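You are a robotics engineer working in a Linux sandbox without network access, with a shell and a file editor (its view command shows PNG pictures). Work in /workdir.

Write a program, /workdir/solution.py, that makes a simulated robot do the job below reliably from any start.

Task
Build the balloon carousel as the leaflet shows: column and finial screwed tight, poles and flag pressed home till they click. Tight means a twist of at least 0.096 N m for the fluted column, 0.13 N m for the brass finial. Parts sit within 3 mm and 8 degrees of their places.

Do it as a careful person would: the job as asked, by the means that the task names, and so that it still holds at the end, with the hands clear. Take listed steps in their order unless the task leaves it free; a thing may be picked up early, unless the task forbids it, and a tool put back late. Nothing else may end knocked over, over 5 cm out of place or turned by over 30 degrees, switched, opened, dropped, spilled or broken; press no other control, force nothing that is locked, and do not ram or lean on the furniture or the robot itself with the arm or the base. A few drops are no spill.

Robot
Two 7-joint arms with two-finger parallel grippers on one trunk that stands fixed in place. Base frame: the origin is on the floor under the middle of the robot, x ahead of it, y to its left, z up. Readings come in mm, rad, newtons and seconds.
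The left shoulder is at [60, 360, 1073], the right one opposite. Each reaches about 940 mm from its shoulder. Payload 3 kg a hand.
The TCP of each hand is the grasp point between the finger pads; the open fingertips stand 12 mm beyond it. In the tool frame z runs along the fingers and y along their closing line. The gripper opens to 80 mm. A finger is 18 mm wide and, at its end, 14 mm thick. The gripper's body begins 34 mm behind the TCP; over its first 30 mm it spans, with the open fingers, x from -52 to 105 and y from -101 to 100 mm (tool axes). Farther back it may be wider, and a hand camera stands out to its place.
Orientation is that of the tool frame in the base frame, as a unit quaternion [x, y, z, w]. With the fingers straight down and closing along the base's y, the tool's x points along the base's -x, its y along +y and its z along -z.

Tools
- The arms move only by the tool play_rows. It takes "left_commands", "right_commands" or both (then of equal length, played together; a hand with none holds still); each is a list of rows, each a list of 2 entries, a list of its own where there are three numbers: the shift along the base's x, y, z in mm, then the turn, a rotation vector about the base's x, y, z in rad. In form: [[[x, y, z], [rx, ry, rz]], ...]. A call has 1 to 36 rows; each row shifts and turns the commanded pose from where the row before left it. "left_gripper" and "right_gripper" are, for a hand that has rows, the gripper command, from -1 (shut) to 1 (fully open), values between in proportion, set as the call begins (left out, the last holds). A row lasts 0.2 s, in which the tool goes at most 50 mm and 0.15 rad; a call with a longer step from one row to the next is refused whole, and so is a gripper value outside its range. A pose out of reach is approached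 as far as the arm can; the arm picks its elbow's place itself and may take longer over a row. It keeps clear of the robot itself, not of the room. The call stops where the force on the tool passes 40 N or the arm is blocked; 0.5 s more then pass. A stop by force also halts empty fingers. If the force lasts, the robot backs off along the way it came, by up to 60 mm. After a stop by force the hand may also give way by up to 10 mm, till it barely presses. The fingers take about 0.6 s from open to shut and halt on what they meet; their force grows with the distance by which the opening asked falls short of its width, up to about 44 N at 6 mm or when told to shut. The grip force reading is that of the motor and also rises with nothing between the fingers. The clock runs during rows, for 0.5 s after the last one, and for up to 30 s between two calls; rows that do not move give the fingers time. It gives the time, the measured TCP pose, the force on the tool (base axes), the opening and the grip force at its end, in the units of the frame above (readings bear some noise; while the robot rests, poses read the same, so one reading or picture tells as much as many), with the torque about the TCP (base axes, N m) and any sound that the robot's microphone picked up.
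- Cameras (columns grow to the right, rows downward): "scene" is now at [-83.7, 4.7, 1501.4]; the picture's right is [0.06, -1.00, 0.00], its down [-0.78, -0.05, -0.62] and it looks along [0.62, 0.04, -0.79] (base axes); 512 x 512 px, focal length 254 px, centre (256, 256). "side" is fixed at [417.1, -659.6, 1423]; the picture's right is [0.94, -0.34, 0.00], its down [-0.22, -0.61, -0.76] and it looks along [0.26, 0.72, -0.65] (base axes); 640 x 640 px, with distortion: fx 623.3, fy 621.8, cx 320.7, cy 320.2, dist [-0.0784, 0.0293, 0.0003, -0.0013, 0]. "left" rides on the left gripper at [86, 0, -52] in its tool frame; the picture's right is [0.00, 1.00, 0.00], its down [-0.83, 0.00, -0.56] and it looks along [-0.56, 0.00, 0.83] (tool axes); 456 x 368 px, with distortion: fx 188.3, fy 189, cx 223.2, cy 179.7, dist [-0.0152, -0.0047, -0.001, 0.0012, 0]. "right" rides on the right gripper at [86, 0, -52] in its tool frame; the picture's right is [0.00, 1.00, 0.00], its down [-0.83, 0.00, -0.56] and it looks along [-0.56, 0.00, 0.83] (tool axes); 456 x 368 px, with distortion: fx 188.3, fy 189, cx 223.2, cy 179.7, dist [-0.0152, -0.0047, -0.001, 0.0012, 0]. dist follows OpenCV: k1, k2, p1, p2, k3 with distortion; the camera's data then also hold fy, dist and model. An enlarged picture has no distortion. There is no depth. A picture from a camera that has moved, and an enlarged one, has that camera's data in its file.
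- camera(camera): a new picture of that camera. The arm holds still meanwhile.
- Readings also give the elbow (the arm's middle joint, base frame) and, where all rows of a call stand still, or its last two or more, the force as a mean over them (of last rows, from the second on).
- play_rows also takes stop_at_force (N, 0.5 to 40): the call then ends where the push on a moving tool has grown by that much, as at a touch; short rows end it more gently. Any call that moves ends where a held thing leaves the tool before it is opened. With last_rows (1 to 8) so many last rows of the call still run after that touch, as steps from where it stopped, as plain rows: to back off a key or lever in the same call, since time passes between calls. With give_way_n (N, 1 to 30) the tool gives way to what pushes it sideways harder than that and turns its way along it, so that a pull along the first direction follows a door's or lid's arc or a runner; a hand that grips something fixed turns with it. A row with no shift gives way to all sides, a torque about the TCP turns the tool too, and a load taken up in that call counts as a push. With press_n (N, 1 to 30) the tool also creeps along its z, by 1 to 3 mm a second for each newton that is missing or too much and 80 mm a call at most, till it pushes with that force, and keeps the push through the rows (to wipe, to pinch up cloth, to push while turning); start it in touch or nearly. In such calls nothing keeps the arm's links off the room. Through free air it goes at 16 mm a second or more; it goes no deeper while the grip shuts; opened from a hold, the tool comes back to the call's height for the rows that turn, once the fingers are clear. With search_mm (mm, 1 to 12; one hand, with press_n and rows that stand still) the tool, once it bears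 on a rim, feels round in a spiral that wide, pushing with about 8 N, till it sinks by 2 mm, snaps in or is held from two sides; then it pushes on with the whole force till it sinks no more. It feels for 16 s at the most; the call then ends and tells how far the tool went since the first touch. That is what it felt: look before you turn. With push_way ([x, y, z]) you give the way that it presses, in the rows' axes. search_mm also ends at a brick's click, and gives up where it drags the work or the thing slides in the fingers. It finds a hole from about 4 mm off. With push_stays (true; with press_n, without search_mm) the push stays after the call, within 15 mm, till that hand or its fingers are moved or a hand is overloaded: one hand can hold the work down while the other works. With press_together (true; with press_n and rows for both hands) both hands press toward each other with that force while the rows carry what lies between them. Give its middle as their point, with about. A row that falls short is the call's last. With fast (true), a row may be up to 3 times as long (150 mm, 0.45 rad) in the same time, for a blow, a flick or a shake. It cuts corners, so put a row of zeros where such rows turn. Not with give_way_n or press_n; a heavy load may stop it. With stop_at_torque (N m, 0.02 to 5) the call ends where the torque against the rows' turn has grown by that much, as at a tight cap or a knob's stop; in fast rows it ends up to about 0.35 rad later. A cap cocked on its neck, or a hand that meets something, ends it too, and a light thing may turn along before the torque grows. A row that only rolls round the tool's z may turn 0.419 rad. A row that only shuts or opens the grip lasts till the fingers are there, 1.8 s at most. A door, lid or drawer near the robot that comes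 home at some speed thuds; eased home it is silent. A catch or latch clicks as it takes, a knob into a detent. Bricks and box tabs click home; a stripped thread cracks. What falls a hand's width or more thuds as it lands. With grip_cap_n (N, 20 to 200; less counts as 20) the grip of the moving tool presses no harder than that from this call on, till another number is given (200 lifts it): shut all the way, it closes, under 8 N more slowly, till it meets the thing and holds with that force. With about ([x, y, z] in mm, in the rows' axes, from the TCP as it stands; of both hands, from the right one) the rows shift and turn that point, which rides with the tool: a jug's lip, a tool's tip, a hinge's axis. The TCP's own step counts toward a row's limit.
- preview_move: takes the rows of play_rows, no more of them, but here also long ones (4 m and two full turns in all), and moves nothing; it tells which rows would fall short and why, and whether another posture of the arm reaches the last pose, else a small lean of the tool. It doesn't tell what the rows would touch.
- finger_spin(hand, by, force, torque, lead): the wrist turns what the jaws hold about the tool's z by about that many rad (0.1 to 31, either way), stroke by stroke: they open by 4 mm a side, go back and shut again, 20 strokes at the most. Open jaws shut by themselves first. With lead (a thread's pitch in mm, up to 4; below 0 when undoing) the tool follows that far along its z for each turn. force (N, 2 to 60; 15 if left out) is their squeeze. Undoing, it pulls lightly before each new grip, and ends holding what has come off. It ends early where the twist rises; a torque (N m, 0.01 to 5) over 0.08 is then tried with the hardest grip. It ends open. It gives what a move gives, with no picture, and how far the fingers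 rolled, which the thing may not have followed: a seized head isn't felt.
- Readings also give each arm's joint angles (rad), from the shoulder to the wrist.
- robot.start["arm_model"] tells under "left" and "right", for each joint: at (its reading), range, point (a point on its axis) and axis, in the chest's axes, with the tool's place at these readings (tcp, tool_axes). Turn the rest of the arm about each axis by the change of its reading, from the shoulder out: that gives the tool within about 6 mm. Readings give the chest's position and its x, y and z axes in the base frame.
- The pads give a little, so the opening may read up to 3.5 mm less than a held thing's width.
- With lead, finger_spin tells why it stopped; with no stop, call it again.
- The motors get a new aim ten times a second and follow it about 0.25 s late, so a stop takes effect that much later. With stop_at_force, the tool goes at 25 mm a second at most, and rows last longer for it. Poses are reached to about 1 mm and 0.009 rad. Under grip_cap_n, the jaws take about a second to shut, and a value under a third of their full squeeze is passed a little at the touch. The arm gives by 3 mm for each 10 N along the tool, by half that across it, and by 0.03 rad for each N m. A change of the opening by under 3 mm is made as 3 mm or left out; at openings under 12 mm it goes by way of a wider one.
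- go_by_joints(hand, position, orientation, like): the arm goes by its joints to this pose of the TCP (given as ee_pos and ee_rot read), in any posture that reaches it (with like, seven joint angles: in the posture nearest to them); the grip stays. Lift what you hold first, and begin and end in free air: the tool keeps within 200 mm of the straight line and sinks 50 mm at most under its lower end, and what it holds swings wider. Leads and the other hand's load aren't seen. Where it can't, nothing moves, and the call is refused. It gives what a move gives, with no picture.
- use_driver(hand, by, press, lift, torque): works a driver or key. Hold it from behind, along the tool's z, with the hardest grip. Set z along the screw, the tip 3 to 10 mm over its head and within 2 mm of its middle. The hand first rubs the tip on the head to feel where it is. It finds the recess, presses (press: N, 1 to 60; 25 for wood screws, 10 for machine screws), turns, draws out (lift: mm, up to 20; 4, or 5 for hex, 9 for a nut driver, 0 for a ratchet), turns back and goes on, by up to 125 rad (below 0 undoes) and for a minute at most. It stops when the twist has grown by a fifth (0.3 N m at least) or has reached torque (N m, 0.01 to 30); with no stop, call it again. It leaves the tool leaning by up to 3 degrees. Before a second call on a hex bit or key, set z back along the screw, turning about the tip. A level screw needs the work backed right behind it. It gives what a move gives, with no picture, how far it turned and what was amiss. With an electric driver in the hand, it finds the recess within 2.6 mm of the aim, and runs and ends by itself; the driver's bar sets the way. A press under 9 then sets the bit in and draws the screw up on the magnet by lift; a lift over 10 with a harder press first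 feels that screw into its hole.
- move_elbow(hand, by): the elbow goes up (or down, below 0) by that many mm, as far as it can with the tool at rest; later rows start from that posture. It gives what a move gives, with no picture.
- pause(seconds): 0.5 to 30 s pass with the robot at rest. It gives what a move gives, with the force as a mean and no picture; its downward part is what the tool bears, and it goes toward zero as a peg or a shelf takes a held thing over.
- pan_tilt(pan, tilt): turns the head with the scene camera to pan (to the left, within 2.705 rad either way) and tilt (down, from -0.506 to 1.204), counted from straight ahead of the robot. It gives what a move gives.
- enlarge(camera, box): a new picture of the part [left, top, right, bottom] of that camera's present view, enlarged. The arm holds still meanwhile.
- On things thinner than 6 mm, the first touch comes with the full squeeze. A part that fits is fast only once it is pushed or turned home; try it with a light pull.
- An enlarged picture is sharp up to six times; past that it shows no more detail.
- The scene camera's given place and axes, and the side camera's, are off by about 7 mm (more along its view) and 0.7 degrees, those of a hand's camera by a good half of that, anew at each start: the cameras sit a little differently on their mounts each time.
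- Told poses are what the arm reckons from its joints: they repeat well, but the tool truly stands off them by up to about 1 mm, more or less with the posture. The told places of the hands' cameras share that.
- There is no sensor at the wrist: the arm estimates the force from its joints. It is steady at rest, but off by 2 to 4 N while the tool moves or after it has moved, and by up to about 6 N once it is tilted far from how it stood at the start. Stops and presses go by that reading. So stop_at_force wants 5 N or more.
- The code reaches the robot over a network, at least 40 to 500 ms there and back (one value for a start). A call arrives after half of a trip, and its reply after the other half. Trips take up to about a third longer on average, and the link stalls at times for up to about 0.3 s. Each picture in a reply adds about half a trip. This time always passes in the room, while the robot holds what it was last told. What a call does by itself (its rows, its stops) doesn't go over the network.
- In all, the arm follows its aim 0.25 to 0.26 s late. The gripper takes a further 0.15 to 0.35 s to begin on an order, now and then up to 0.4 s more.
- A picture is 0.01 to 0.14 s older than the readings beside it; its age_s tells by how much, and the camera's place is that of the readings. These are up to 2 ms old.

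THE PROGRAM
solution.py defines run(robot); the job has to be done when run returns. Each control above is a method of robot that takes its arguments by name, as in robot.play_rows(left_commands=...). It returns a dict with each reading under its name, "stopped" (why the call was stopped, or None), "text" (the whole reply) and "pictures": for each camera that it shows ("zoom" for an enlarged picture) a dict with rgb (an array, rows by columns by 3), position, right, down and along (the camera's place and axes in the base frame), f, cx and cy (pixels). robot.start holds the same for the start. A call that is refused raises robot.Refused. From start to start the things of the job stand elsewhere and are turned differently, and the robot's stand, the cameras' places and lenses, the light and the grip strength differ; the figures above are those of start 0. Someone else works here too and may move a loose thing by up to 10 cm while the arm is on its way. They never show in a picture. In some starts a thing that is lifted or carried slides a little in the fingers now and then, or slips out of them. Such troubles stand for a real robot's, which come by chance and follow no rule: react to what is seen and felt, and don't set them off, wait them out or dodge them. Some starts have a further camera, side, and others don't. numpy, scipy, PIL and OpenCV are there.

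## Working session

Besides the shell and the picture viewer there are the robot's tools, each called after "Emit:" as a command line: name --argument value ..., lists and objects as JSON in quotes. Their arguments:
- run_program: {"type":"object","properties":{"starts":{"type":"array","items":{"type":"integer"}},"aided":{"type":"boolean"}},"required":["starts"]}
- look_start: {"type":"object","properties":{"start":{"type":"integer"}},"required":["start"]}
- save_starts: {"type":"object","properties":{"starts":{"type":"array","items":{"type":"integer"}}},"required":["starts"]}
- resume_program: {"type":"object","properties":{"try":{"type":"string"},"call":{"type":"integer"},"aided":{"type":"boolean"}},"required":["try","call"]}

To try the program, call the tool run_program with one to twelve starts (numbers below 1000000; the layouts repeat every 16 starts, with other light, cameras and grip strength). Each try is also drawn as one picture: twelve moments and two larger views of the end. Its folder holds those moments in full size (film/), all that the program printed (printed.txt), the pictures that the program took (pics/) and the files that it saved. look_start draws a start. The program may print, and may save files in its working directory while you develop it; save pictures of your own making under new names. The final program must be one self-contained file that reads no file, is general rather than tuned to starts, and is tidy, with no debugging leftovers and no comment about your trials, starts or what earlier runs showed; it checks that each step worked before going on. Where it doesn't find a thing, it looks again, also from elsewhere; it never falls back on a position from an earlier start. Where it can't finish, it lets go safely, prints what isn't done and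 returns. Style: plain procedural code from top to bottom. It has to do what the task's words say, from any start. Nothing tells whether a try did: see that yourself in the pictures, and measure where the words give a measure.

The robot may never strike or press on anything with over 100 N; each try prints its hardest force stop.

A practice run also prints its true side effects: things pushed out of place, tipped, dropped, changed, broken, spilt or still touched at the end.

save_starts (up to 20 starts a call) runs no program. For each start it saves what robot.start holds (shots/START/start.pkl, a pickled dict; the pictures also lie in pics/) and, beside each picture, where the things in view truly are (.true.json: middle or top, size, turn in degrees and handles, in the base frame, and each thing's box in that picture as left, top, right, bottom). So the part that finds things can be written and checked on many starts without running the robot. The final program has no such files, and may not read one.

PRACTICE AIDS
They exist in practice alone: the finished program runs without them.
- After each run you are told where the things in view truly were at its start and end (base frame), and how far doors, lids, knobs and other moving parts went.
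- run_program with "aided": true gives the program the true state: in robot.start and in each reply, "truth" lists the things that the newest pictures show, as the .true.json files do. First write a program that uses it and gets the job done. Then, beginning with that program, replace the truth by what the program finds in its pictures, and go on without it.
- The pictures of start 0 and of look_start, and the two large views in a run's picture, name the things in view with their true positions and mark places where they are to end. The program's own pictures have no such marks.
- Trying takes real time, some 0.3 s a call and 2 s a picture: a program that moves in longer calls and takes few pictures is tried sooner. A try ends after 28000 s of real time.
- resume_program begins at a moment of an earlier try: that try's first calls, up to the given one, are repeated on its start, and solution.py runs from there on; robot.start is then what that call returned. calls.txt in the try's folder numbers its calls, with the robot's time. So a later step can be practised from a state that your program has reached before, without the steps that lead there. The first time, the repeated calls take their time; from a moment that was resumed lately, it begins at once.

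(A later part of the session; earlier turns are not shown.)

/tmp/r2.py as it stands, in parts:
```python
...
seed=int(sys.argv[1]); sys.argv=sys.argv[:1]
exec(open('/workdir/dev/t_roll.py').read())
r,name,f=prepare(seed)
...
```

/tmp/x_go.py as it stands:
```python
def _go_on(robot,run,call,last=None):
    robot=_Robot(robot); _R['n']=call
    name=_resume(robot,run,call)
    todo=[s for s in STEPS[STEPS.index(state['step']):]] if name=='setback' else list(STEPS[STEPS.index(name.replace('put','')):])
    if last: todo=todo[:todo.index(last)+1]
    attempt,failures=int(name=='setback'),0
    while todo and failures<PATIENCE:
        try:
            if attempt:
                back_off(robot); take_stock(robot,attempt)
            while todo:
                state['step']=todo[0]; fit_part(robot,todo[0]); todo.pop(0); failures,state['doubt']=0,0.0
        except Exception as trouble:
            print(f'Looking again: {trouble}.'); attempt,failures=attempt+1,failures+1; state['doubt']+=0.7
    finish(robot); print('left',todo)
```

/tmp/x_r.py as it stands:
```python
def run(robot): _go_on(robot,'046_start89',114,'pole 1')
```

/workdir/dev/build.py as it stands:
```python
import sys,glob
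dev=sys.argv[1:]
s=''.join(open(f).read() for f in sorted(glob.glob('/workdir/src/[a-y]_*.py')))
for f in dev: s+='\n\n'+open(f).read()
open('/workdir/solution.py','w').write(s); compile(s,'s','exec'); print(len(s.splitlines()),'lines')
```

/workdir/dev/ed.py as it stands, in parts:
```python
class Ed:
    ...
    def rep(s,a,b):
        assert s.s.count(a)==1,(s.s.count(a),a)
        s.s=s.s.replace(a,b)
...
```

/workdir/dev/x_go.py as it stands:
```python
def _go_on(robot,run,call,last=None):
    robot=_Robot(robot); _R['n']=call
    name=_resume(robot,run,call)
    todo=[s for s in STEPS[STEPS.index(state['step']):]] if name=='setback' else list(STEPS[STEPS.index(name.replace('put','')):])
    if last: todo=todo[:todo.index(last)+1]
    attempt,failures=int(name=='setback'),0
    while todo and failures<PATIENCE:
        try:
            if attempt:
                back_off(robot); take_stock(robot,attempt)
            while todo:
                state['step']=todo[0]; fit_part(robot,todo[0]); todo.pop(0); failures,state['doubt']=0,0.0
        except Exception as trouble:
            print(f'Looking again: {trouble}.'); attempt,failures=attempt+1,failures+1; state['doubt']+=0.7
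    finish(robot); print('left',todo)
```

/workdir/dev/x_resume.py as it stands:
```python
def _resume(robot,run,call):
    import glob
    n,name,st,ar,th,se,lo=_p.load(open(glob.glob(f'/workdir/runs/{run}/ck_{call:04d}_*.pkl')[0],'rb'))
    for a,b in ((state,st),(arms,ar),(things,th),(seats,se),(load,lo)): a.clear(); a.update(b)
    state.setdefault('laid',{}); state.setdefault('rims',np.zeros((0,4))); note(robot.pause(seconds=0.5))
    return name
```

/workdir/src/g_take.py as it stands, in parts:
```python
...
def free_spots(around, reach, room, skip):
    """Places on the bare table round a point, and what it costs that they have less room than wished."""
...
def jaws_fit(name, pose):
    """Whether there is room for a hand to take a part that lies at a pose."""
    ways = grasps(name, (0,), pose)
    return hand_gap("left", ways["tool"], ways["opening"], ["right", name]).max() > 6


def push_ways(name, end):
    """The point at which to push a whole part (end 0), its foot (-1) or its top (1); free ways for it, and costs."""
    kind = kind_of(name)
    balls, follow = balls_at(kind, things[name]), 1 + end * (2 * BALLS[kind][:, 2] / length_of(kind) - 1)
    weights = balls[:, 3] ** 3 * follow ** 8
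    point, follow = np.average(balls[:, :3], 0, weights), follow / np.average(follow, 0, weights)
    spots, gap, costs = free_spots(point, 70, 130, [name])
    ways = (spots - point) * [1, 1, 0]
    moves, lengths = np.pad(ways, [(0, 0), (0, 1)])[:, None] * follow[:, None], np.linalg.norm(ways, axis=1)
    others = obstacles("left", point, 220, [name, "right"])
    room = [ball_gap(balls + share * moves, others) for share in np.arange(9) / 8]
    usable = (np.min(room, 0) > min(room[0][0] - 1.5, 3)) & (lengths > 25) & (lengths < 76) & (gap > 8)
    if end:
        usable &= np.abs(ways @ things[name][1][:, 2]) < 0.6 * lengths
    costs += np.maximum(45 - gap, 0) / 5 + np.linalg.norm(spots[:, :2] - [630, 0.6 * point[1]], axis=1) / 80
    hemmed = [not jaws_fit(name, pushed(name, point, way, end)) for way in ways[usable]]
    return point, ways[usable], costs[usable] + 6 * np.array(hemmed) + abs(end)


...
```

View /tmp/v.png

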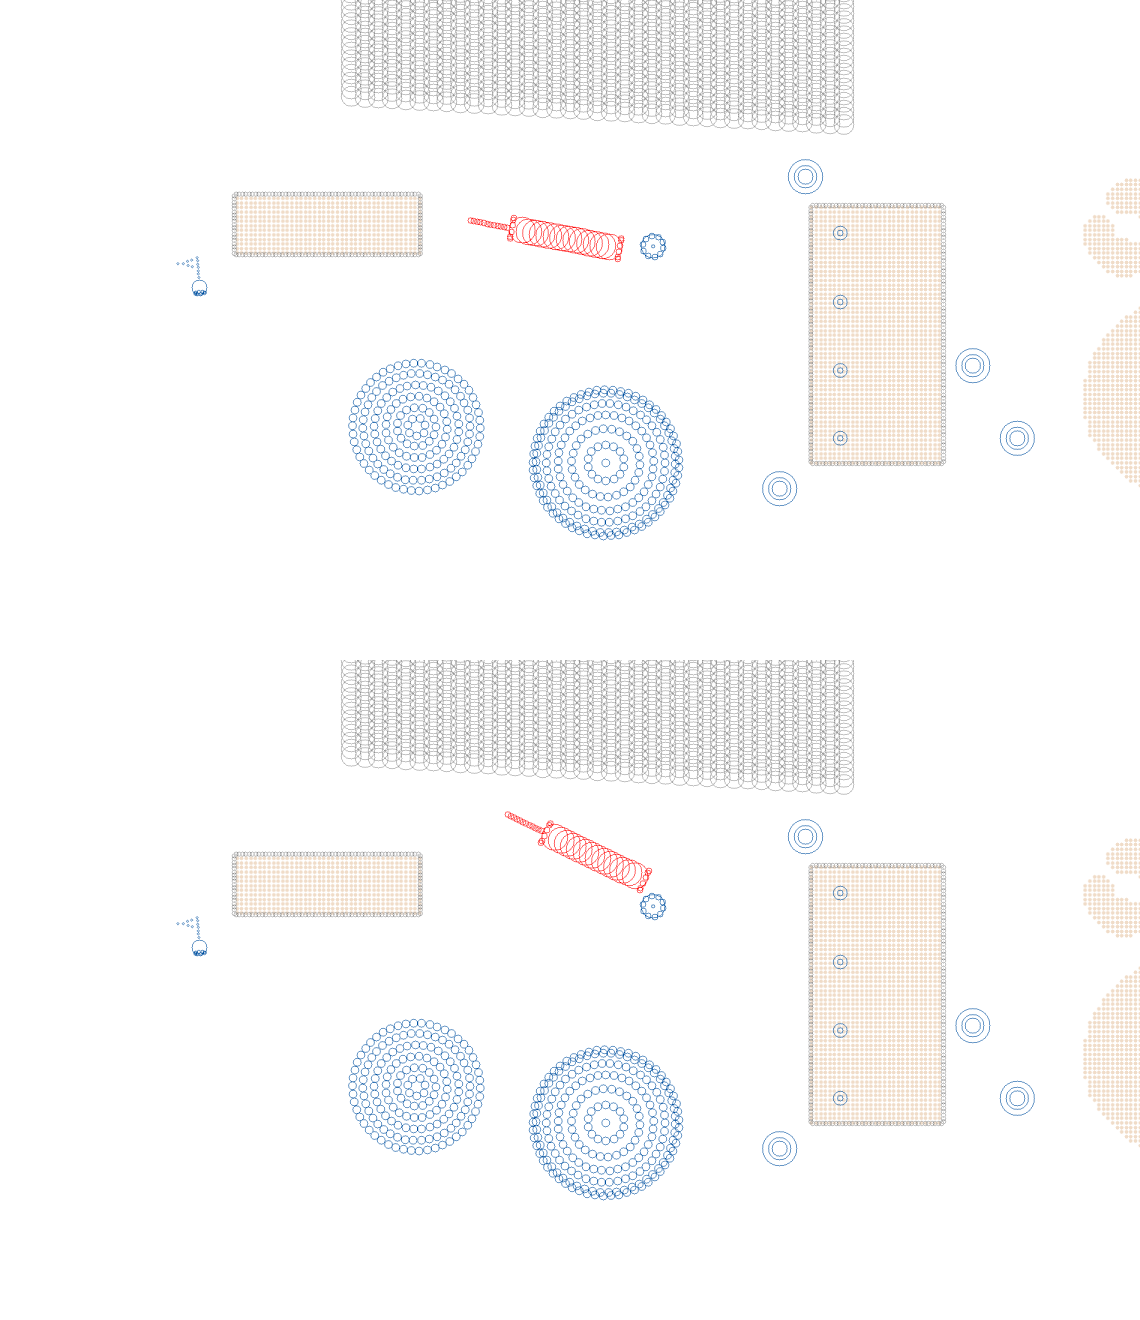

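```bash
cd /workdir && python3 - <<'EOF'
import sys
sys.path.insert(0,'/workdir/dev')
from ed import Ed
with Ed('src/g_take.py') as e:
    e.rep('''["right", name]).max() > 6''','''["right", name]).max() > 3''')
    e.rep('''    spots, gap, costs = free_spots(point, 70, 130, [name])
    ways = (spots - point)''','''    spots, gap, _ = free_spots(point, 70, 0, [name])
    ways = (spots - point)''')
    e.rep('''    costs += np.maximum(45 - gap, 0) / 5 + np.linalg.norm(spots[:, :2] - [630, 0.6 * point[1]], axis=1) / 80
''','''    costs = np.maximum(45 - gap, 0) / 5 + np.maximum(110 - gap, 0) / 20
    costs += np.linalg.norm(spots[:, :2] - [630, 0.6 * point[1]], axis=1) / 80
''')
EOF
python3 /tmp/r2.py 96 | cut -c1-200; cp /tmp/roll0.txt /tmp/roll0.keep; (time python3 dev/t_roll.py 0 180 > /tmp/roll1.txt) 2>&1; grep -c . /tmp/roll1.txt; grep FAIL /tmp/roll1.txt | cut -c1-260
```

```text
0 [841.  65. 732.] 70 [2.7 3.  3.1] [(np.float64(13.5), 'left', [23.0, 23.0, -0.0]), (np.float64(13.8), 'left', [22.0, 34.0, -0.0])]
-1 [835.  34. 732.] 49 [4.4 4.5 4.5] [(np.float64(14.0), 'left', [34.0, 0.0, -0.0]), (np.float64(15.1), 'left', [34.0, 0.0, -0.0])]
1 [851. 116. 732.] 48 [3.7 4.  4.2] [(np.float64(13.6), 'left', [-64.0, 0.0, -0.0]), (np.float64(13.8), 'left', [-34.0, 0.0, -0.0])]
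True [831.  15. 732.] 119.0 True 54.944200968000004
True True
0 [806.  60. 732.] 93 [2.9 3.1 3.1] [(np.float64(8.7), 'left', [0.0, 35.0, -0.0]), (np.float64(9.4), 'left', [23.0, 23.0, -0.0])]
-1 [821.  33. 732.] 57 [5.3 5.3 5.5] [(np.float64(11.3), 'left', [22.0, 44.0, -0.0]), (np.float64(11.8), 'left', [22.0, 44.0, -0.0])]
1 [781. 106. 732.] 55 [4.5 4.7 5. ] [(np.float64(9.0), 'left', [-23.0, -23.0, -0.0]), (np.float64(9.2), 'left', [44.0, 0.0, -0.0])]
True [833.   4. 732.] 102.0 True 62.871236358999994
True True
0 [822.  55. 732.] 83 [2.8 3.  3.1] [(np.float64(10.2), 'left', [34.0, 0.0, -0.0]), (np.float64(10.7), 'left', [23.0, 23.0, -0.0])]
-1 [829.  24. 732.] 41 [5.  5.3 5.4] [(np.float64(11.6), 'left', [23.0, 23.0, -0.0]), (np.float64(11.7), 'left', [23.0, 23.0, -0.0])]
1 [811. 106. 732.] 48 [4.  4.2 4.4] [(np.float64(9.2), 'left', [-44.0, -22.0, -0.0]), (np.float64(9.4), 'left', [-44.0, -11.0, -0.0])]
True [832.   6. 732.] 120.0 True 55.02156731299999
True True
0 [807.  51. 732.] 76 [2.9 3.1 3.1] [(np.float64(9.8), 'left', [21.0, 64.0, -0.0]), (np.float64(9.8), 'left', [11.0, 54.0, -0.0])]
-1 [822.  23. 732.] 45 [5.3 5.3 5.4] [(np.float64(12.5), 'left', [33.0, 44.0, -0.0]), (np.float64(12.7), 'left', [32.0, 54.0, -0.0])]
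1 [781.  96. 732.] 53 [4.  4.5 4.6] [(np.float64(8.8), 'left', [34.0, 11.0, -0.0]), (np.float64(8.8), 'left', [34.0, 0.0, -0.0])]
True [835.  -5. 732.] 103.0 True 53.41502045300001
True True
Still running in the background as job /tmp/bash_jobs.1000/0d5760ee8a01 (pid 14541).
```

```bash
cd /workdir && cat src/c_vision.py
```

```text
# ---------------------------------------------------------------- pictures

def make_view(hand, picture, opening):
    """A picture with its camera's pose and the pose of the tool that carries the camera."""
    axes = turn(turn_vector(np.stack([picture["right"], picture["down"], picture["along"]], 1)))
    told = (np.array(picture["position"], float), axes)
    return dict(hand=hand, rgb=picture["rgb"], f=picture["f"], told=told, opening=opening,
                centre=np.array([picture["cx"], picture["cy"]]) - 0.5,
                tool=compose(told, invert((CAMERA_AT, CAMERA_AXES))))


def camera_pose(view, offset=None):
    """Where the camera truly is: its told pose, corrected by how it sits on its mount."""
    offset = state["offset"][view["hand"]] if offset is None else offset
    return compose(view["told"], (offset[:3], turn(offset[3:])))


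def project(view, points, offset=None):
    """Pixels and depths of points."""
    eye, axes = camera_pose(view, offset)
    seen = (points - eye) @ axes
    depth = np.maximum(seen[..., 2], 1.0)
    return seen[..., :2] / depth[..., None] * view["f"] + view["centre"], depth


def in_frame(view, pixels, border=3):
    height, width = view["rgb"].shape[:2]
    return ((pixels > border) & (pixels < [width - 1 - border, height - 1 - border])).all(-1)


def lookup(image, pixels):
    """Values at the nearest pixels."""
    column = np.clip(np.rint(pixels[..., 0]), 0, image.shape[1] - 1).astype(int)
    row = np.clip(np.rint(pixels[..., 1]), 0, image.shape[0] - 1).astype(int)
    return image[row, column]


def balance_white(views):
    """The table is grey and fills most of these pictures: its colour gives the camera's cast."""
    pixels = np.concatenate([view["rgb"][::4, ::4].reshape(-1, 3) for view in views]) + 1.0
    chroma = np.log(pixels[:, [0, 2]] / pixels[:, [1]])
    counts, reds, blues = np.histogram2d(*chroma.T, bins=100, range=[(-0.5, 0.5)] * 2)
    counts = ndimage.gaussian_filter(counts, 1.2)
    peaks = np.argwhere((counts == ndimage.maximum_filter(counts, 5)) & (counts > 0.35 * counts.max()))
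    red, blue = peaks[np.argmax(peaks[:, 1] - peaks[:, 0])]  # walls and paper are warmer than the table
    grey = np.linalg.norm(chroma - [reds[red] + 0.005, blues[blue] + 0.005], axis=1) < 0.04
    return np.median(pixels[grey], 0)


def balanced(view, blur):
    return cv2.GaussianBlur((view["rgb"] / state["white"][view["hand"]]).astype(np.float32), (0, 0), blur)


def colour_mask(view, colour):
    """The pixels of a view that have a named colour."""
    if "colours" not in view:
        hue, strength, light = cv2.split(cv2.cvtColor(balanced(view, 0.7), cv2.COLOR_RGB2HSV))
        hue = (hue + 60) % 360 - 60

        def having(low, high, least, most=1.1):
            return (hue > low) & (hue < high) & (strength > least) & (strength < most)

        view["colours"] = dict(
            table=(strength < 0.05) & (light > 0.3), cream=having(15, 75, 0.055, 0.3) & (light > 0.35),
            red=having(-16, 5, 0.3), mahogany=having(5, 18, 0.2), wood=having(27, 36, 0.4, 0.68),
            brass=having(24, 52, 0.58) | having(37, 52, 0.48), yellow=having(38, 52, 0.47),
            green=having(108, 150, 0.22), teal=having(160, 198, 0.2), blue=having(207, 236, 0.25),
            tinted=strength > 0.3)
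    return view["colours"][colour]


def gradients(view):
    """Slopes of the picture's three colours along its rows and columns, in units of its grain."""
    if "slopes" not in view:
        image = np.log(balanced(view, 1.0) + 0.2)
        slopes = [cv2.Sobel(image, cv2.CV_32F, *order, ksize=3) / 8 for order in ((1, 0), (0, 1))]
        grain = np.percentile(np.sqrt((slopes[0] ** 2 + slopes[1] ** 2).sum(2)), 30)
        view["slopes"] = [slope / (0.012 + 2 * grain) for slope in slopes]
    return view["slopes"]


def edge_strength(right, down, normal):
    """How much of an edge with this normal the slopes show."""
    across = right * normal[..., :1] + down * normal[..., 1:]
    along = right * normal[..., 1:] - down * normal[..., :1]
    return np.maximum(np.sqrt((across ** 2).sum(-1)) - 1.2 * np.sqrt((along ** 2).sum(-1)), 0)


def edge_maps(view):
    """For each pixel and twelve directions, how surely an edge runs there."""
    if "edges" not in view:
        right, down = gradients(view)
        xx, xy, yy = (right * right).sum(2), (right * down).sum(2), (down * down).sum(2)
        maps = []
        for angle in np.arange(12) * np.pi / 12:
            c, s = float(np.cos(angle)), float(np.sin(angle))
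            across = np.abs(c * c * xx + 2 * c * s * xy + s * s * yy)
            strength = np.maximum(np.sqrt(across) - 1.5 * np.sqrt(np.abs(xx + yy - across)), 0)
            maps.append((255 * strength / (strength + 1)).astype(np.uint8))
        view["edges"] = np.stack(maps, 2)
    return view["edges"]


# ---------------------------------------------------------------- what a part looks like

def outline(kind, eye, spacing):
    """Points and directions of the lines that a part shows to an eye, all in the part's frame."""
    shape = SHAPES[kind]
    radius, height, drawn = np.array(shape["profile"], float).T
    step_r, step_z = np.diff(radius), np.diff(height)
    distance, bearing = np.hypot(eye[0], eye[1]), np.arctan2(eye[1], eye[0])
    points, ways = [], []

    def add_line(start, end):
        count = int(round(np.linalg.norm(end - start) / spacing))
        share = (np.arange(count)[:, None] + 0.5) / max(count, 1)
        points.append(start + share * (end - start))
        ways.append(np.tile(unit(end - start), (count, 1)))

    def add_circle(x, y, z, r, keep):
        rim = ring(r, z, max(12, int(2 * np.pi * r / min(spacing, 0.6 * r))))
        rim = rim[keep(rim[:, :2] @ eye[:2] / r)]
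        points.append(rim + [x, y, 0])
        ways.append(np.cross(UP, rim) / r)

    def faces_eye(i, toward):
        return step_z[i] * (toward - radius[i]) - step_r[i] * (eye[2] - height[i]) > 0

    for i in range(1, len(radius) - 1):
        convex = step_r[i - 1] * step_z[i] - step_z[i - 1] * step_r[i] > 0

        def shows(toward):
            below, above = faces_eye(i - 1, toward), faces_eye(i, toward)
            return ((below != above) & convex) | (below & above & bool(drawn[i]))

        add_circle(0, 0, height[i], radius[i], shows)
        if step_z[i] > 0:
            cosine = (radius[i] + step_r[i] / step_z[i] * (eye[2] - height[i])) / max(distance, 1e-6)
            for side in (-1, 1) if abs(cosine) < 1 else ():
                angle = bearing + side * np.arccos(cosine)
                out = np.array([np.cos(angle), np.sin(angle), 0])
                add_line(radius[i] * out + height[i] * UP, radius[i + 1] * out + height[i + 1] * UP)
    for x, y, z, r, way in shape["circles"]:
        if way * (eye[2] - z) > 0.25 * np.linalg.norm(eye):
            add_circle(x, y, z, r, lambda toward: np.ones(len(toward), bool))
    if kind == "flag":
        add_line(PENNANT[0], PENNANT[1])
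        add_line(PENNANT[1], PENNANT[2])
    points, ways = np.concatenate(points), np.concatenate(ways)
    free = ~behind_solid(kind, eye, points, -0.3)
    return points[free], ways[free]


def behind_solid(kind, eye, points, margin):
    """Which points a part hides from an eye, all in the part's frame."""
    rays = eye - points
    flat = np.maximum((rays[:, :2] ** 2).sum(1), 1e-6)
    nearest = -(points[:, :2] * rays[:, :2]).sum(1) / flat
    half = (radius_of(kind) + 1) / np.sqrt(flat)
    ends = np.sort((np.array([0, length_of(kind)]) - points[:, 2:]) / (rays[:, 2:] + 1e-9), 1)
    first = np.clip(np.maximum(nearest - half, ends[:, 0]), 0.6 / np.linalg.norm(rays, axis=1), 1)
    last = np.clip(np.minimum(nearest + half, ends[:, 1]), first, 1)
    shares = np.concatenate([np.linspace(first, last, 20, axis=1), np.clip(nearest, first, last)[:, None]], 1)
    path = points[:, None] + shares[..., None] * rays[:, None]
    return (np.hypot(path[..., 0], path[..., 1]) < radius_at(kind, path[..., 2]) + margin).any(1)


def hand_boxes(opening):
    """The hand as boxes in the tool frame, each as its lowest and its highest corner."""
    gap = opening / 2
    boxes = [((-9, gap, -10), (9, gap + 14, 12)), ((-10.5, gap + 3, -34), (10.5, gap + 27, -10))]
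    boxes += [((a[0], -b[1], a[2]), (b[0], -a[1], b[2])) for a, b in boxes]
    boxes += [((-20, -102, -60), (20, 102, -34)), ((-31, -102, -100), (31, 102, -52)),
              ((-53, -30, -84), (-20, 30, -45)), ((20, -9, -92), (90, 9, -58)), ((76, -14, -82), (114, 14, -44))]
    return np.array(boxes, float)


def behind_fingers(tool, opening, eye, points):
    """Which points the hand hides from its own camera."""
    start, rays = (eye - tool[0]) @ tool[1], (points - eye) @ tool[1]
    boxes = hand_boxes(opening)[:5] + [[-1, -0.8, -1], [1, 0.8, 1]]
    shares = (boxes - start) / (rays[..., None, None, :] + 1e-9)
    enter, leave = shares.min(-2).max(-1), shares.max(-2).min(-1)
    return ((enter < leave) & (enter < 1) & (leave > 0)).any(-1)


def visible(view, points, skip=()):
    """Which points neither the hand, a board nor another known part hides."""
    eye = camera_pose(view)[0]
    free = ~behind_fingers(view["tool"], view["opening"], eye, points) & (points[:, 2] > ground(points) - 2)
    rays = unit(points - eye)
    for name, (place, axes) in things.items():
        kind = kind_of(name)
        middle = place + axes[:, 2] * length_of(kind) / 2 - eye
        bound = np.hypot(length_of(kind) / 2, radius_of(kind))
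        near = free & (middle @ middle - (rays @ middle) ** 2 < bound ** 2)
        if name not in skip and near.any():
            margin = -0.3 if kind in ("base", "canopy") else 0.5
            free[near] = ~behind_solid(kind, (eye - place) @ axes, (points[near] - place) @ axes, margin)
    return free


def seen_edges(view, kind, pose, skip):
    """The edges that a part at a pose would show in a view: points, pixels, normals and pixels per mm."""
    eye = (camera_pose(view)[0] - pose[0]) @ pose[1]
    spacing = {"base": 2.5, "canopy": 2.5, "column": 1.6, "pole": 1.5, "balloon": 1.1}.get(kind, 0.7)
    points, ways = outline(kind, eye, min(spacing, 4 * np.linalg.norm(eye - key_of(kind)) / view["f"]))
    points, ways = place_points(pose, points), ways @ pose[1].T
    pixels, depth = project(view, points)
    along = unit(project(view, points + 0.1 * ways)[0] - pixels)
    keep = in_frame(view, pixels)
    keep[keep] = visible(view, points[keep], skip)
    return points[keep], pixels[keep], along[keep][:, ::-1] * [1, -1], view["f"] / depth[keep]


def match_edges(view, kind, pose, skip, reach):
    """Each expected edge point with the nearest edge in the picture, looked for within a reach."""
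    points, pixels, normals, scale = seen_edges(view, kind, pose, skip)
    if len(points) < 8:
        return None
    span = max(2.0, reach * float(scale.mean()))
    steps = np.arange(-int(span) - 2, int(span) + 3)
    spots = (pixels[:, None] + steps[:, None] * normals[:, None]).astype(np.float32)
    right, down = [cv2.remap(slope, spots, None, cv2.INTER_LINEAR) for slope in gradients(view)]
    strength = edge_strength(right, down, normals[:, None])
    before, at, after = strength[:, :-2], strength[:, 1:-1], strength[:, 2:]
    sure = at ** 2 / (at ** 2 + 1) * ((at >= before) & (at > after))
    best = (np.arange(len(points)), (sure * np.sqrt(at) ** 0.5 * np.exp(-(steps[1:-1] / span) ** 2)).argmax(1))
    bend = np.minimum(before[best] - 2 * at[best] + after[best], -1e-6)
    miss = steps[1:-1][best[1]] + np.clip((before[best] - after[best]) / (2 * bend), -0.5, 0.5)
    return dict(view=view, points=points, normals=normals, scale=scale, sure=sure[best], miss=miss / scale,
                aim=(pixels * normals).sum(1) + miss, grain=np.hypot(0.5 / scale, 0.15))


def surety(finding):
    """A finding is a pose and how sure it is."""
    return finding[1]


def slide(views, kind, pose, skip, ways, reach):
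    """Shift a pose along two directions to where its edges best meet the pictures'; also tell how well they do."""
    step = reach / 14
    shifts = grid(*[np.arange(-14, 15) * step] * 2) @ ways
    total, count = np.zeros(len(shifts)), 20
    for view in views:
        points, _, normals, scale = seen_edges(view, kind, pose, skip)
        if len(points) >= 8:
            size = 2 * int(0.5 * step * scale.mean()) + 1
            layer = np.rint(np.arctan2(normals[:, 1], normals[:, 0]) * 12 / np.pi).astype(int) % 12
            pixels = np.rint(project(view, points + shifts[:, None])[0]).astype(int)
            pixels = np.clip(pixels, 0, np.array(view["rgb"].shape[1::-1]) - 1)
            low, high = pixels.min((0, 1)), pixels.max((0, 1)) + 1
            maps = cv2.dilate(edge_maps(view)[low[1]:high[1], low[0]:high[0]], np.ones((size, size), np.uint8))
            total += maps[pixels[..., 1] - low[1], pixels[..., 0] - low[0], layer].sum(1) / 255
            count += len(points)
    total = total / count - 0.02 * np.linalg.norm(shifts, axis=1) / reach
    return (pose[0] + shifts[total.argmax()], pose[1]), total.max()


def spin(views, kind, pose):
    """Turn a part about its own axis to where the pictures show its telltale colour, if they show it at all."""
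    colour, points, face = TELLTALES[kind]
    angles = np.linspace(-1, 1, 181) * (np.pi / 4 if kind == "canopy" else np.pi)
    poses, score = (pose[0], pose[1] @ about(2, angles)), -0.03 * np.abs(angles)
    for view in views:
        share = lookup(colour_mask(view, colour), project(view, place_points(poses, points))[0]).mean(-1)
        if share.max() > 0.4:
            score += (share - 0.3) * (0.15 + np.abs(poses[1][..., face] @ unit(camera_pose(view)[0] - pose[0])))
    return pose[0], poses[1][score.argmax()]


def fit(views, kind, pose, skip, spread, frame=LEVEL, pivot=None, reaches=(2.5, 1.5, 1.0, 0.6, 0.4), riders=()):
    """Fit a part's edges, and those of any parts that ride on it, to the pictures' edges.

    The spread tells how far the part may shift along and turn about the axes of a frame, at a pivot on its own axis.
    Returns the pose and the share of its edges that the pictures bear out.
    """
    if kind in TELLTALES:
        pose = spin(views, kind, pose)
    middle = UP * (key_of(kind) if pivot is None else pivot)
    place, axes = pose[0] + pose[1] @ middle, pose[1]
    stiffness = np.diag(1 / np.asarray(spread, float) ** 2)
    moved, support = np.zeros(6), 0.0
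    for reach in reaches:
        now = (place - axes @ middle, axes)
        bodies = [(kind, now, skip)] + [(kind_of(name), compose(now, seat), [name]) for name, seat in riders]
        found = [match_edges(view, *body, reach) for view in views for body in bodies]
        found = [match for match in found if match]
        if not found:
            return pose, 0.0
        slopes = []
        for match in found:
            eye, camera = camera_pose(match["view"])
            seen = (match["points"] - eye) @ camera
            normal = match["normals"]
            pull = np.column_stack([normal, -(normal * seen[:, :2]).sum(1) / seen[:, 2]]) @ camera.T
            slopes.append(np.concatenate([pull @ frame, np.cross(match["points"] - place, pull) @ frame], 1))
        slopes = np.concatenate(slopes)
        miss, sure, grain = [np.concatenate([match[key] for match in found]) for key in ("miss", "sure", "grain")]
        change = np.zeros(6)
        for width in (0.8 * reach, 0.5 * reach, 0.3 * reach, 0.3 * reach):
            left = miss - slopes @ change
            weight = sure / (1 + left ** 2 / (width ** 2 + grain ** 2)) ** 2 / grain ** 2 * 25 * len(found) / len(miss)
            change = np.linalg.solve((slopes.T * weight) @ slopes + stiffness,
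                                     (slopes.T * weight) @ miss - stiffness @ moved)
        support = float(np.mean(sure * np.exp(-((miss - slopes @ change) / (2.5 * grain)) ** 2)))
        moved += change
        place, axes = place + frame @ change[:3], turn(frame @ change[3:]) @ axes
    return (place - axes @ middle, axes), support
```

```bash
cd /workdir && cat src/d_find.py
```

```text
# ---------------------------------------------------------------- the room

SMALL_BOARD, LARGE_BOARD, HOLE_FLOOR, PEG_TOP = 14.0, 18.0, 7.0, 36.0  # heights over the table
CELL = 4.0
MAP_X, MAP_Y = np.arange(400, 1080, CELL), np.arange(-640, 720, CELL)


def on_map(layer, points):
    return lookup(layer, (points[..., 1::-1] - [MAP_Y[0], MAP_X[0]]) / CELL)


def ground(points):
    """The height of the table, or of a board on it, under points."""
    return state["table"] + on_map(state["boards"], points)


def share_seen(views, colour, points, blur=0.0):
    """Of the views that show each point, the share in which it has a colour; and how many do show it."""
    hits, seen = np.zeros(points.shape[:-1]), np.zeros(points.shape[:-1])
    for view in views:
        pixels, depth = project(view, points)
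        inside = in_frame(view, pixels)
        inside[inside] = depth[inside] < lookup(view["sight"], pixels[inside])
        if inside.any():
            size = max(0.3, blur * view["f"] / float(np.median(depth[inside])))
            mask = cv2.GaussianBlur(colour_mask(view, colour).astype(np.float32), (0, 0), size)
            hits += lookup(mask, pixels) * inside
            seen += inside
    return hits / (seen + 0.3), seen


def mark_sight(views, sought=None, skip=()):
    """Note how far each pixel sees before the fingers or a known part cut it off; one like the sought blinds it."""
    for view in views:
        bodies = [(place_points(view["tool"], grid(*zip(low, high))), False)
                  for low, high in hand_boxes(view["opening"])[:4] + [[-2], [2]]]
        for name in sorted(things.keys() - {sought, *skip}):
            rims = [ring(radius, height, 10) for radius, height, _ in SHAPES[kind_of(name)]["profile"]]
            bodies.append((place_points(things[name], np.concatenate(rims)),
                           sought and marks_of(name)[0][0] == marks_of(sought)[0][0]))
        shadows = [(*project(view, points), alike) for points, alike in bodies]
        shadows = [(0 if alike else int(depth.max()), pixels) for pixels, depth, alike in shadows if depth.min() > 20]
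        view["sight"] = np.full(view["rgb"].shape[:2], 9999, np.int16)
        for depth, pixels in sorted(shadows, key=lambda shadow: -shadow[0]):
            cv2.fillConvexPoly(view["sight"], cv2.convexHull(np.rint(pixels).astype(np.int32)), depth)


def table_cells(views):
    """The cells of the map, how bare the table is at each and how many views show it."""
    mark_sight(views)
    cells = grid(MAP_X, MAP_Y, [state["table"]]).reshape(len(MAP_X), len(MAP_Y), 3)
    return cells, *share_seen(views, "table", cells)


def map_room(views):
    """Find the table's front edge, the wall at its left end and the leaflets that stand at its back."""
    cells, bare, _ = table_cells(views)
    labels = ndimage.label(ndimage.uniform_filter(bare, 5) > 0.35)[0]
    top = labels == 1 + np.bincount(labels.ravel())[1:].argmax()
    front = MAP_X[int(np.median(top.argmax(0)[top.any(0)]))]
    end = max(MAP_Y[-1 - int(np.median(top[:, ::-1].argmax(1)[top.any(1)]))], arms["left"]["point"][0, 1] + 66)
    back, sheet = np.full(len(MAP_Y), MAP_X[-1]), [np.zeros((0, 3))]
    covered = (bare < 0.2) & (cells[..., 0] > front + 320) & (cells[..., 1] < end)
    labels, count = ndimage.label(ndimage.binary_opening(covered, np.ones((8, 8))))
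    for label in range(1, count + 1):
        blob = labels == label
        deep = blob.sum(0) > 15
        if deep.sum() > 25:
            slope, level = siegelslopes(MAP_X[blob.argmax(0)[deep]], MAP_Y[deep])
            line = level + slope * MAP_Y - CELL
            under = ndimage.binary_dilation(deep & (MAP_X[blob.argmax(0)] < line + 40), iterations=2)
            back[under] = line[under]
            feet = np.column_stack([line + 9, MAP_Y, np.full(len(line), state["table"])])[under][::3]
            sheet.append((feet[:, None] + np.outer(np.arange(0, 320, 13), [0.5, 0, 0.87])).reshape(-1, 3))
    sheet = np.concatenate(sheet)
    state.update(front=front, wall=end + 4, back=back, sheet=np.column_stack([sheet, np.full(len(sheet), 9.0)]))


def board_corners(views, cells, height):
    """The corners of a board that covers some cells: it shows wood both at its foot and at its top."""
    low, high = cells.min(0) - 10, cells.max(0) + 10
    rows, columns = np.arange(low[0], high[0]), np.arange(low[1], high[1])
    fine = grid(rows, columns, [state["table"]]).reshape(len(rows), len(columns), 3)
    wood = np.minimum(*(share_seen(views, "wood", fine + level * UP)[0] for level in (1, height - 2)))
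    solid = ndimage.binary_opening(wood > 0.5, np.ones((9, 9)))
    return cv2.boxPoints(cv2.minAreaRect((fine[solid] if solid.any() else cells)[:, :2].astype(np.float32)))


def map_table(views):
    """Find the boards, and what else lies on the table besides the known parts."""
    cells, bare, seen = table_cells(views)
    within = (cells[..., 0] > state["front"]) & (cells[..., 0] < state["back"]) & (cells[..., 1] < state["wall"] - 8)
    wood = (share_seen(views, "wood", cells + SMALL_BOARD * UP)[0] > 0.35) & within
    wood = ndimage.binary_opening(ndimage.binary_closing(wood, np.ones((5, 5))), np.ones((5, 5)))
    labels, count = ndimage.label(wood)
    boards, rims = np.zeros(wood.shape), [np.zeros((0, 4))]
    for patch in (cells[labels == label] for label in range(1, count + 1)):
        height = LARGE_BOARD if len(patch) * CELL ** 2 > 16000 else SMALL_BOARD
        corners, inside = board_corners(views, patch, height), np.ones(wood.shape, bool)
        for start, end in zip(corners, np.roll(corners, -1, 0)):
            inward = unit(corners.mean(0) - (start + end) / 2)
            inside &= (cells[..., :2] - start) @ inward > 1
            edge = np.linspace(start, end, 3 + int(np.linalg.norm(end - start) / 3))[1:-1] + 1.5 * inward
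            rims.append(np.column_stack([edge, np.tile([state["table"] + height - 2, 2.5], (len(edge), 1))]))
        boards[inside] = height
    low = within & (bare < 0.1) & (seen > 0) & ~ndimage.binary_dilation(boards > 0, iterations=7)
    for name, pose in things.items():
        low &= cKDTree(balls_at(kind_of(name), pose)[:, :2]).query(cells[..., :2])[0] > 35
    low = ndimage.binary_dilation(ndimage.binary_opening(low, np.ones((3, 3))), iterations=2)
    state.update(boards=boards, around_boards=ndimage.maximum_filter(boards, 7), rims=np.concatenate(rims),
                 heights=np.maximum(boards, 55.0 * low))


# ---------------------------------------------------------------- finding parts

def colour_score(views, name, pose, blur=1.0):
    """How well the pictures show a part's colours at a pose, or at many; 1 is enough."""
    marks = marks_of(name)
    score = 1.0
    for colour, points, enough in marks:
        share = share_seen(views, colour, place_points(pose, points), blur)[0]
        score = score * (share.mean(-1) / enough) ** (1 / len(marks))
    return score


def inside_others(points, skip):
    """Which points lie within a known part or behind a leaflet."""
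    x, y, z = np.moveaxis(points, -1, 0)
    inside = x > np.interp(y, MAP_Y, state["back"]) + 0.4 * (z - state["table"] - 20)
    for name, (place, axes) in things.items():
        if name not in skip:
            local = (points - place) @ axes
            margin = 0 if kind_of(name) in ("base", "canopy") else 3
            inside |= np.hypot(local[..., 0], local[..., 1]) < margin + radius_at(kind_of(name), local[..., 2])
    return inside


def drop_of(name, pose):
    """How far a part at a pose, or at many, is above the nearest thing that it could rest on."""
    kind = kind_of(name)
    above = lowest(kind, pose) - state["table"]
    core = place_points(pose, on_axis(0, length_of(kind), 3))
    middle = core[..., 1, :]
    levels = [on_map(state["boards"], core).min(-1), on_map(state["around_boards"], core[..., :2, :]).max(-1)]
    if kind == "pole":
        levels = [np.where(tilt(pose[1]) < 0.3, HOLE_FLOOR, level) for level in levels]
    for wide in things.keys() & {"base", "canopy"} - {name}:
        over = np.linalg.norm((middle - things[wide][0])[..., :2], axis=-1) < radius_of(wide)
        levels.append(np.where(over, things[wide][0][2] + key_of(wide)[2] - state["table"], levels[0]))
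    drops = above[..., None] - np.stack(levels, -1)
    return np.take_along_axis(drops, np.abs(drops).argmin(-1)[..., None], -1)[..., 0] * (state["table"] > 0)


def attitudes(kind, count, dice):
    """Ways in which a part may stand, lie or lean, drawn at random."""
    if kind == "base":
        lean = np.zeros(count)
    elif kind == "canopy":
        lean = dice.uniform(0, 0.6, count) * (dice.random(count) < 0.3)
    else:
        way = dice.random(count)
        lying = dice.normal(LYING[kind], 0.08, count)
        lean = np.where(way < 0.15, 0, np.where(way < 0.75, lying, dice.uniform(0, 2, count)))
    roll = dice.uniform(0, 2 * np.pi, count)
    if kind == "flag":
        roll = np.where(lean > 1.3, dice.choice([-1.57, 1.57], count) + dice.normal(0, 0.35, count), roll)
    return about(2, dice.uniform(0, 2 * np.pi, count)) @ about(1, lean) @ about(2, roll)


def guesses(views, name, spots):
    """Likely poses of a part by its colours, the best first; its key patch is sought among the given spots."""
    kind = kind_of(name)
    key, size = key_of(kind), SHAPES[kind]["key"][1]
    colour, _, enough = marks_of(name)[0]
    spots = spots[share_seen(views, colour, spots, 0.5 * size)[0] > 0.5 * enough]
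    spots = spots[~inside_others(spots, [name])]
    if not len(spots):
        return []
    dice = np.random.default_rng(len(spots))
    count = 40000 if kind in ("pole", "column", "flag") else 8000
    keys, axes = spots[dice.integers(len(spots), size=count)], attitudes(kind, count, dice)
    long = length_of(kind) > 100
    for jitter in (4, 3, 2, 1.5, 1, 0):
        pose = (keys - axes @ key, axes)
        core = place_points(pose, on_axis(0.1 * length_of(kind), 0.9 * length_of(kind), 5))
        score = (1 - inside_others(core, [name]).mean(-1)) / (1 + (drop_of(name, pose) / (7 + 2 * jitter)) ** 4)
        score *= np.where(tilt(axes) < 0.15, 1, 0.9)
        score[score > 0.3] *= colour_score(views, name, (pose[0][score > 0.3], axes[score > 0.3]), 0.8 + 0.4 * jitter)
        best = []
        while len(best) < 12 and score.max() > 0.3:
            best.append(score.argmax())
            same = np.linalg.norm(keys - keys[best[-1]], axis=1) < max(14, size)
            if long or kind == "flag":
                same = np.linalg.norm(np.cross(keys - keys[best[-1]], axes[best[-1], :, 2]), axis=1) < 14
                same &= axes[:, :, 2] @ axes[best[-1], :, 2] > 0.9
            score[same] = -np.abs(score[same])
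        if not jitter or not best:
            return [(pose[0][i], axes[i]) for i in best if -score[i] > 0.5]
        best = np.repeat(best, 250)
        shake = dice.normal(size=(len(best), 7)) * dice.random((len(best), 1)) * jitter
        shake[::250] = 0
        keys = keys[best] + shake[:, :3] + axes[best, :, 2] * shake[:, 6:] * (3 if long else 0)
        swing = {"base": [0, 0, 0.08], "canopy": [0.015, 0.015, 0.08], "flag": [0.08] * 3}.get(kind, [0.015] * 3)
        axes = turn(shake[:, 3:6] * swing) @ axes[best]


def views_of(views, place):
    return [view for view in views if in_frame(view, project(view, place)[0], 12)]


def settle_pose(views, name, guess):
    """The best fitting pose near a guess, with the share of its edges that the pictures bear out."""
    kind, skip = kind_of(name), [name]
    middle = guess[0] + guess[1] @ key_of(kind)
    views = views_of(views, middle)

    def slid(axes):
        pose = (middle - axes @ key_of(kind), axes)
        return slide(views, kind, raised(pose, -drop_of(name, pose)), skip, LEVEL[:2], 8)

    found = []
    if tilt(guess[1]) < 0.25 or kind in ("balloon", "finial"):
        pose, depth = slid(about(2, heading(guess[1])))[0], 1.0
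        if not state["table"]:
            pose, depth = slide(views, kind, pose, skip, LEVEL[::2], 10)[0], 4.0
        found.append(fit(views, kind, pose, skip, [4, 4, depth, 0.003, 0.003, 0.15]))
        if found[0][1] > 0.55 or kind == "base":
            return found[0]
    tries = about(2, np.array([0, -0.12, 0.12, -0.25, 0.25] if kind == "flag" else [0])) @ guess[1]
    if kind in ("balloon", "finial"):
        tries = [*about(2, np.arange(30) * np.pi / 15) @ about(1, LYING[kind]),
                 *about(2, np.arange(8) * np.pi / 4) @ about(1, 0.75)]
    for pose, _ in sorted(map(slid, tries), key=surety)[-3:]:
        pose, support = fit(views, kind, pose, skip, [4, 4, 2, 0.2, 0.2, 0.2], reaches=(3, 2.5, 2, 1.5, 1, 0.6, 0.4))
        found.append((pose, support * 0.8))
        pose = slide(views, kind, raised(pose, -drop_of(name, pose)), skip, LEVEL[:2], 5)[0]
        pose, support = fit(views, kind, pose, skip, [4, 4, 0.4, 0.03, 0.03, 0.1], pivot=0.35 * length_of(kind))
        found.append((pose, support * 0.92))
    return max(found, key=surety)


def search(views, name, spots):
    """The pose at which the pictures best show a part, and how sure that is."""
    mark_sight(views, name)
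    best = (None, 0.0)
    for guess in guesses(views, name, spots)[:8]:
        pose, support = settle_pose(views, name, guess)
        sure = support * min(1.0, float(colour_score(views, name, pose)))
        best = (pose, sure) if sure > best[1] else best
        if sure > 0.5:
            break
    return best


def spots_for(name):
    """Places where a part's key patch may be: over the table, and over the carousel."""
    spots = grid(np.arange(state["front"], 1000, 4), np.arange(-600, state["wall"], 4),
                 state["table"] + np.arange(4, 150 if name == "column" else 64, 6))
    return np.concatenate([spots, things["base"][0] + grid(*[np.arange(-68, 69, 4)] * 2, np.arange(64, 200, 6))])


def set_base(pose):
    """Note the base's pose; the parts on it go along."""
    things["base"] = pose
    things.update({name: compose(pose, seat) for name, seat in seats.items()})


def top_piece():
    """The widest part that shows from above, the base or the canopy on it, and its seat."""
    return ("canopy", seats["canopy"]) if "canopy" in seats else ("base", (np.zeros(3), LEVEL))


def base_turn(views, most):
    """By what angle, up to some, the base has to be turned for the pictures to show the carousel's colours."""
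    angles = np.arange(-most, most, 0.02)
    bases = (np.tile(things["base"][0], (len(angles), 1)), about(2, angles) @ things["base"][1])
    mark_sight(views, skip=seats.keys() & {*POLES, *BALLOONS})
    score = -0.1 * np.abs(angles)
    for name, seat in [("base", (np.zeros(3), LEVEL)), *seats.items()]:
        for colour, points, _ in marks_of(name):
            score += share_seen(views, colour, place_points(compose(bases, seat), points), 1.0)[0].mean(-1)
    return angles[score.argmax()]


def fit_carousel(views, place, most):
    """The base's pose near a place, turned from its last by up to some angle, and how well the pictures bear it out."""
    (name, seat), last = top_piece(), things["base"]
    riders = [(pole, seats[pole]) for pole in POLES if pole in seats and name == "base"]
    set_base((place, last[1]))
    swing, fits = base_turn(views, most), []
    for angle in [0, swing] if abs(swing) > 0.03 else [0]:
        set_base((place, about(2, angle) @ last[1]))
        pose, sure = fit(views, name, things[name], [name], [3, 3, 0.5, 0.002, 0.002, 0.1], riders=riders)
        found, axes = compose(pose, invert(seat))
        fits.append(((found, about(2, heading(axes))), sure))
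    set_base(last)
    return max(fits, key=surety)


def known_balls(skip):
    """All known parts but some, as balls."""
    balls = [balls_at(kind_of(name), pose) for name, pose in things.items() if name not in skip]
    return np.concatenate([np.zeros((0, 4)), *balls])


def hidden(eyes, points, skip):
    """For many places of a camera, whether a known part stands between it and a point."""
    balls, rays = known_balls(skip), unit(eyes - points)[:, None]
    offsets = balls[:, :3] - np.broadcast_to(points, eyes.shape)[:, None]
    along = (offsets * rays).sum(-1)
    return ((along > 12) & ((offsets ** 2).sum(-1) - along ** 2 < (balls[:, 3] + 3) ** 2)).any(1)


def calibrate(views, hand):
    """Find how a hand's camera sits on its mount from its views of the base; returns the base as that arm has it."""
    views = views_of([view for view in views if view["hand"] == hand], things["base"][0] + BASE_TOP * UP)
    base = things["base"]
    for reach in (16, 6, 3):
        matches = []
        for view in views:
            pose = max((slide([view], "base", raised(base, height), ["base"], LEVEL[:2], reach)
                        for height in np.linspace(-reach, reach, 7)), key=surety)[0]
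            pose, support = fit([view], "base", pose, ["base"], [5, 5, 5, 0.02, 0.02, 0.05], reaches=(3, 2, 1, 0.6))
            if support > 0.3:
                match = match_edges(view, "base", pose, ["base"], 0.6)
                weight = match["sure"] * np.exp(-(match["miss"] / (2.5 * match["grain"])) ** 2) / match["grain"]
                matches.append(dict(match, points=(match["points"] - pose[0]) @ pose[1],
                                    weight=weight * np.sqrt(8 / max(len(weight), 200)) / match["scale"]))

        def misses(values):
            parts = [values[4:] / [2.5, 2.5, 6, 0.007, 0.007, 0.007], (values[:4] - start[:4]) / [20, 20, 20, 0.2]]
            for match in matches:
                points = place_points((values[:3], about(2, values[3])), match["points"])
                pixels = project(match["view"], points, values[4:])[0]
                parts.append(((pixels * match["normals"]).sum(1) - match["aim"]) * match["weight"])
            return np.concatenate(parts)

        start = np.r_[base[0], heading(base[1]), state["offset"][hand]]
        best = least_squares(misses, start, x_scale=[1, 1, 1, 0.01, 1, 1, 1, 0.004, 0.004, 0.004]).x
        base, state["offset"][hand] = (best[:3], about(2, best[3])), best[4:]
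    if len(matches) < len(views) - 1:
        raise Setback("the base did not stay where it was")
    return base
```

```bash
cd /workdir && tail -16 /tmp/bash_jobs.1000/0d5760ee8a01/stdout | cut -c1-260
```

```text
1 [781.  96. 732.] 53 [4.  4.5 4.6] [(np.float64(8.8), 'left', [34.0, 11.0, -0.0]), (np.float64(8.8), 'left', [34.0, 0.0, -0.0])]
True [835.  -5. 732.] 103.0 True 53.41502045300001
True True

real	7m24.282s
user	14m4.289s
sys	0m20.961s
179
FAIL 27 finial 032_start76 [901. 169.] z73 base 250@30 wall 375 back 6 2s | shift_aside False ; push_out False ; !! finial
FAIL 86 balloon green 046_start98 [891. -87.] z70 base 234@-24 wall 579 back 17 2s | shift_aside False ; push_out False ; !! green
FAIL 105 finial 032_start84 [647.  33.] z38 base 75@151 wall 455 back 257 3s | shift_aside False ; push_out False ; !! finial
FAIL 107 balloon green 032_start78 [767.  58.] z89 base 107@0 wall 482 back 309 21s | shift_aside False ; push_out True ; shift_aside False ; push_out False ; !! green ; shift_aside False ; push_out False ; !! green ; shift_aside False ; push_out False
FAIL 117 finial 032_start79 [889. 112.] z63 base 219@29 wall 380 back 6 2s | shift_aside False ; push_out False ; !! finial
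FAIL 122 balloon blue 046_start96 [ 919. -171.] z70 base 340@-36 wall 663 back 13 2s | shift_aside False ; push_out False ; !! blue
FAIL 121 pole 4 032_start84 [740. -69.] z-166 base 72@-68 wall 557 back 167 48s | shift_aside False ; shift_aside True ; shift_aside False ; push_out False ; !! 4 ; shift_aside False ; push_out False ; !! 4 ; shift_aside False ; push_out False
FAIL 154 flag 032_start85 [883. 238.] z-96 base 320@55 wall 254 back 19 25s | shift_aside False ; push_out True ; shift_aside False ; push_out True ; shift_aside False ; push_out True ; shift_aside False ; push_out True ; !! flag ; shift_aside False
```

```bash
cd /workdir && echo "def run(robot): _go_on(robot,'046_start89',114,'column')" > /tmp/x_r.py; python3 dev/build.py dev/x_trace.py dev/x_resume.py dev/x_go.py /tmp/x_r.py
```

```text
2399 lines
```

Emit:
resume_program --try "046_start89" --call 114

```text
start 89: the program ran to its end; ended at 710 s after 276 calls; force stops 0; side effects: none; picture: runs/048_start89/film.png
truly, at the start (base frame, mm): carousel base middle [719.0, 69.0, 747.0], turned 179.0 degrees; little balloon middle [861.0, -136.0, 745.0], turned -170.0 degrees; little balloon middle [801.0, -115.0, 745.0], turned -178.0 degrees; little balloon middle [551.0, -74.0, 745.0], turned -172.0 degrees; little balloon middle [687.0, -95.0, 745.0], turned -90.0 degrees; striped canopy middle [615.0, 258.0, 739.0], turned -14.0 degrees; fluted column middle [799.0, 219.0, 803.0], turned -97.0 degrees; brass pole middle [636.0, -203.0, 788.0], turned -98.0 degrees; brass pole middle [695.0, -211.0, 788.0], turned -98.0 degrees; brass pole middle [755.0, -219.0, 788.0], turned -98.0 degrees; brass pole middle [814.0, -227.0, 788.0], turned -98.0 degrees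; brass finial middle [694.0, 372.0, 734.0], turned 42.0 degrees; little flag middle [585.0, 100.0, 725.0], turned -124.0 degrees; carousel parts board middle [721.0, -247.0, 738.0], turned -98.0 degrees; peg board middle [806.0, 274.0, 732.0], turned -97.0 degrees; straw hat brim middle [650.0, -480.0, 729.0], turned -78.0 degrees
truly, at the end (base frame, mm): carousel base middle [689.0, 29.0, 747.0], turned 179.0 degrees; little balloon middle [861.0, -136.0, 745.0], turned -170.0 degrees; little balloon middle [801.0, -115.0, 745.0], turned -178.0 degrees; little balloon middle [551.0, -74.0, 745.0], turned -172.0 degrees; little balloon middle [687.0, -95.0, 745.0], turned -90.0 degrees; striped canopy middle [615.0, 258.0, 739.0], turned -14.0 degrees; fluted column middle [879.0, 89.0, 732.0], turned -166.0 degrees; brass pole middle [636.0, -203.0, 788.0], turned -98.0 degrees; brass pole middle [695.0, -211.0, 788.0], turned -98.0 degrees; brass pole middle [755.0, -219.0, 788.0], turned -98.0 degrees; brass pole middle [814.0, -227.0, 788.0], turned -98.0 degrees; brass finial middle [694.0, 372.0, 734.0], turned 42.0 degrees; little flag middle [585.0, 100.0, 725.0], turned -124.0 degrees
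Looking again: there is no way to take the column.
Looking again: there is no way to take the column.
Looking again: there is no way to take the column.
Looking again: there is no way to take the column.
Looking again: there is no way to take the column.
left
```

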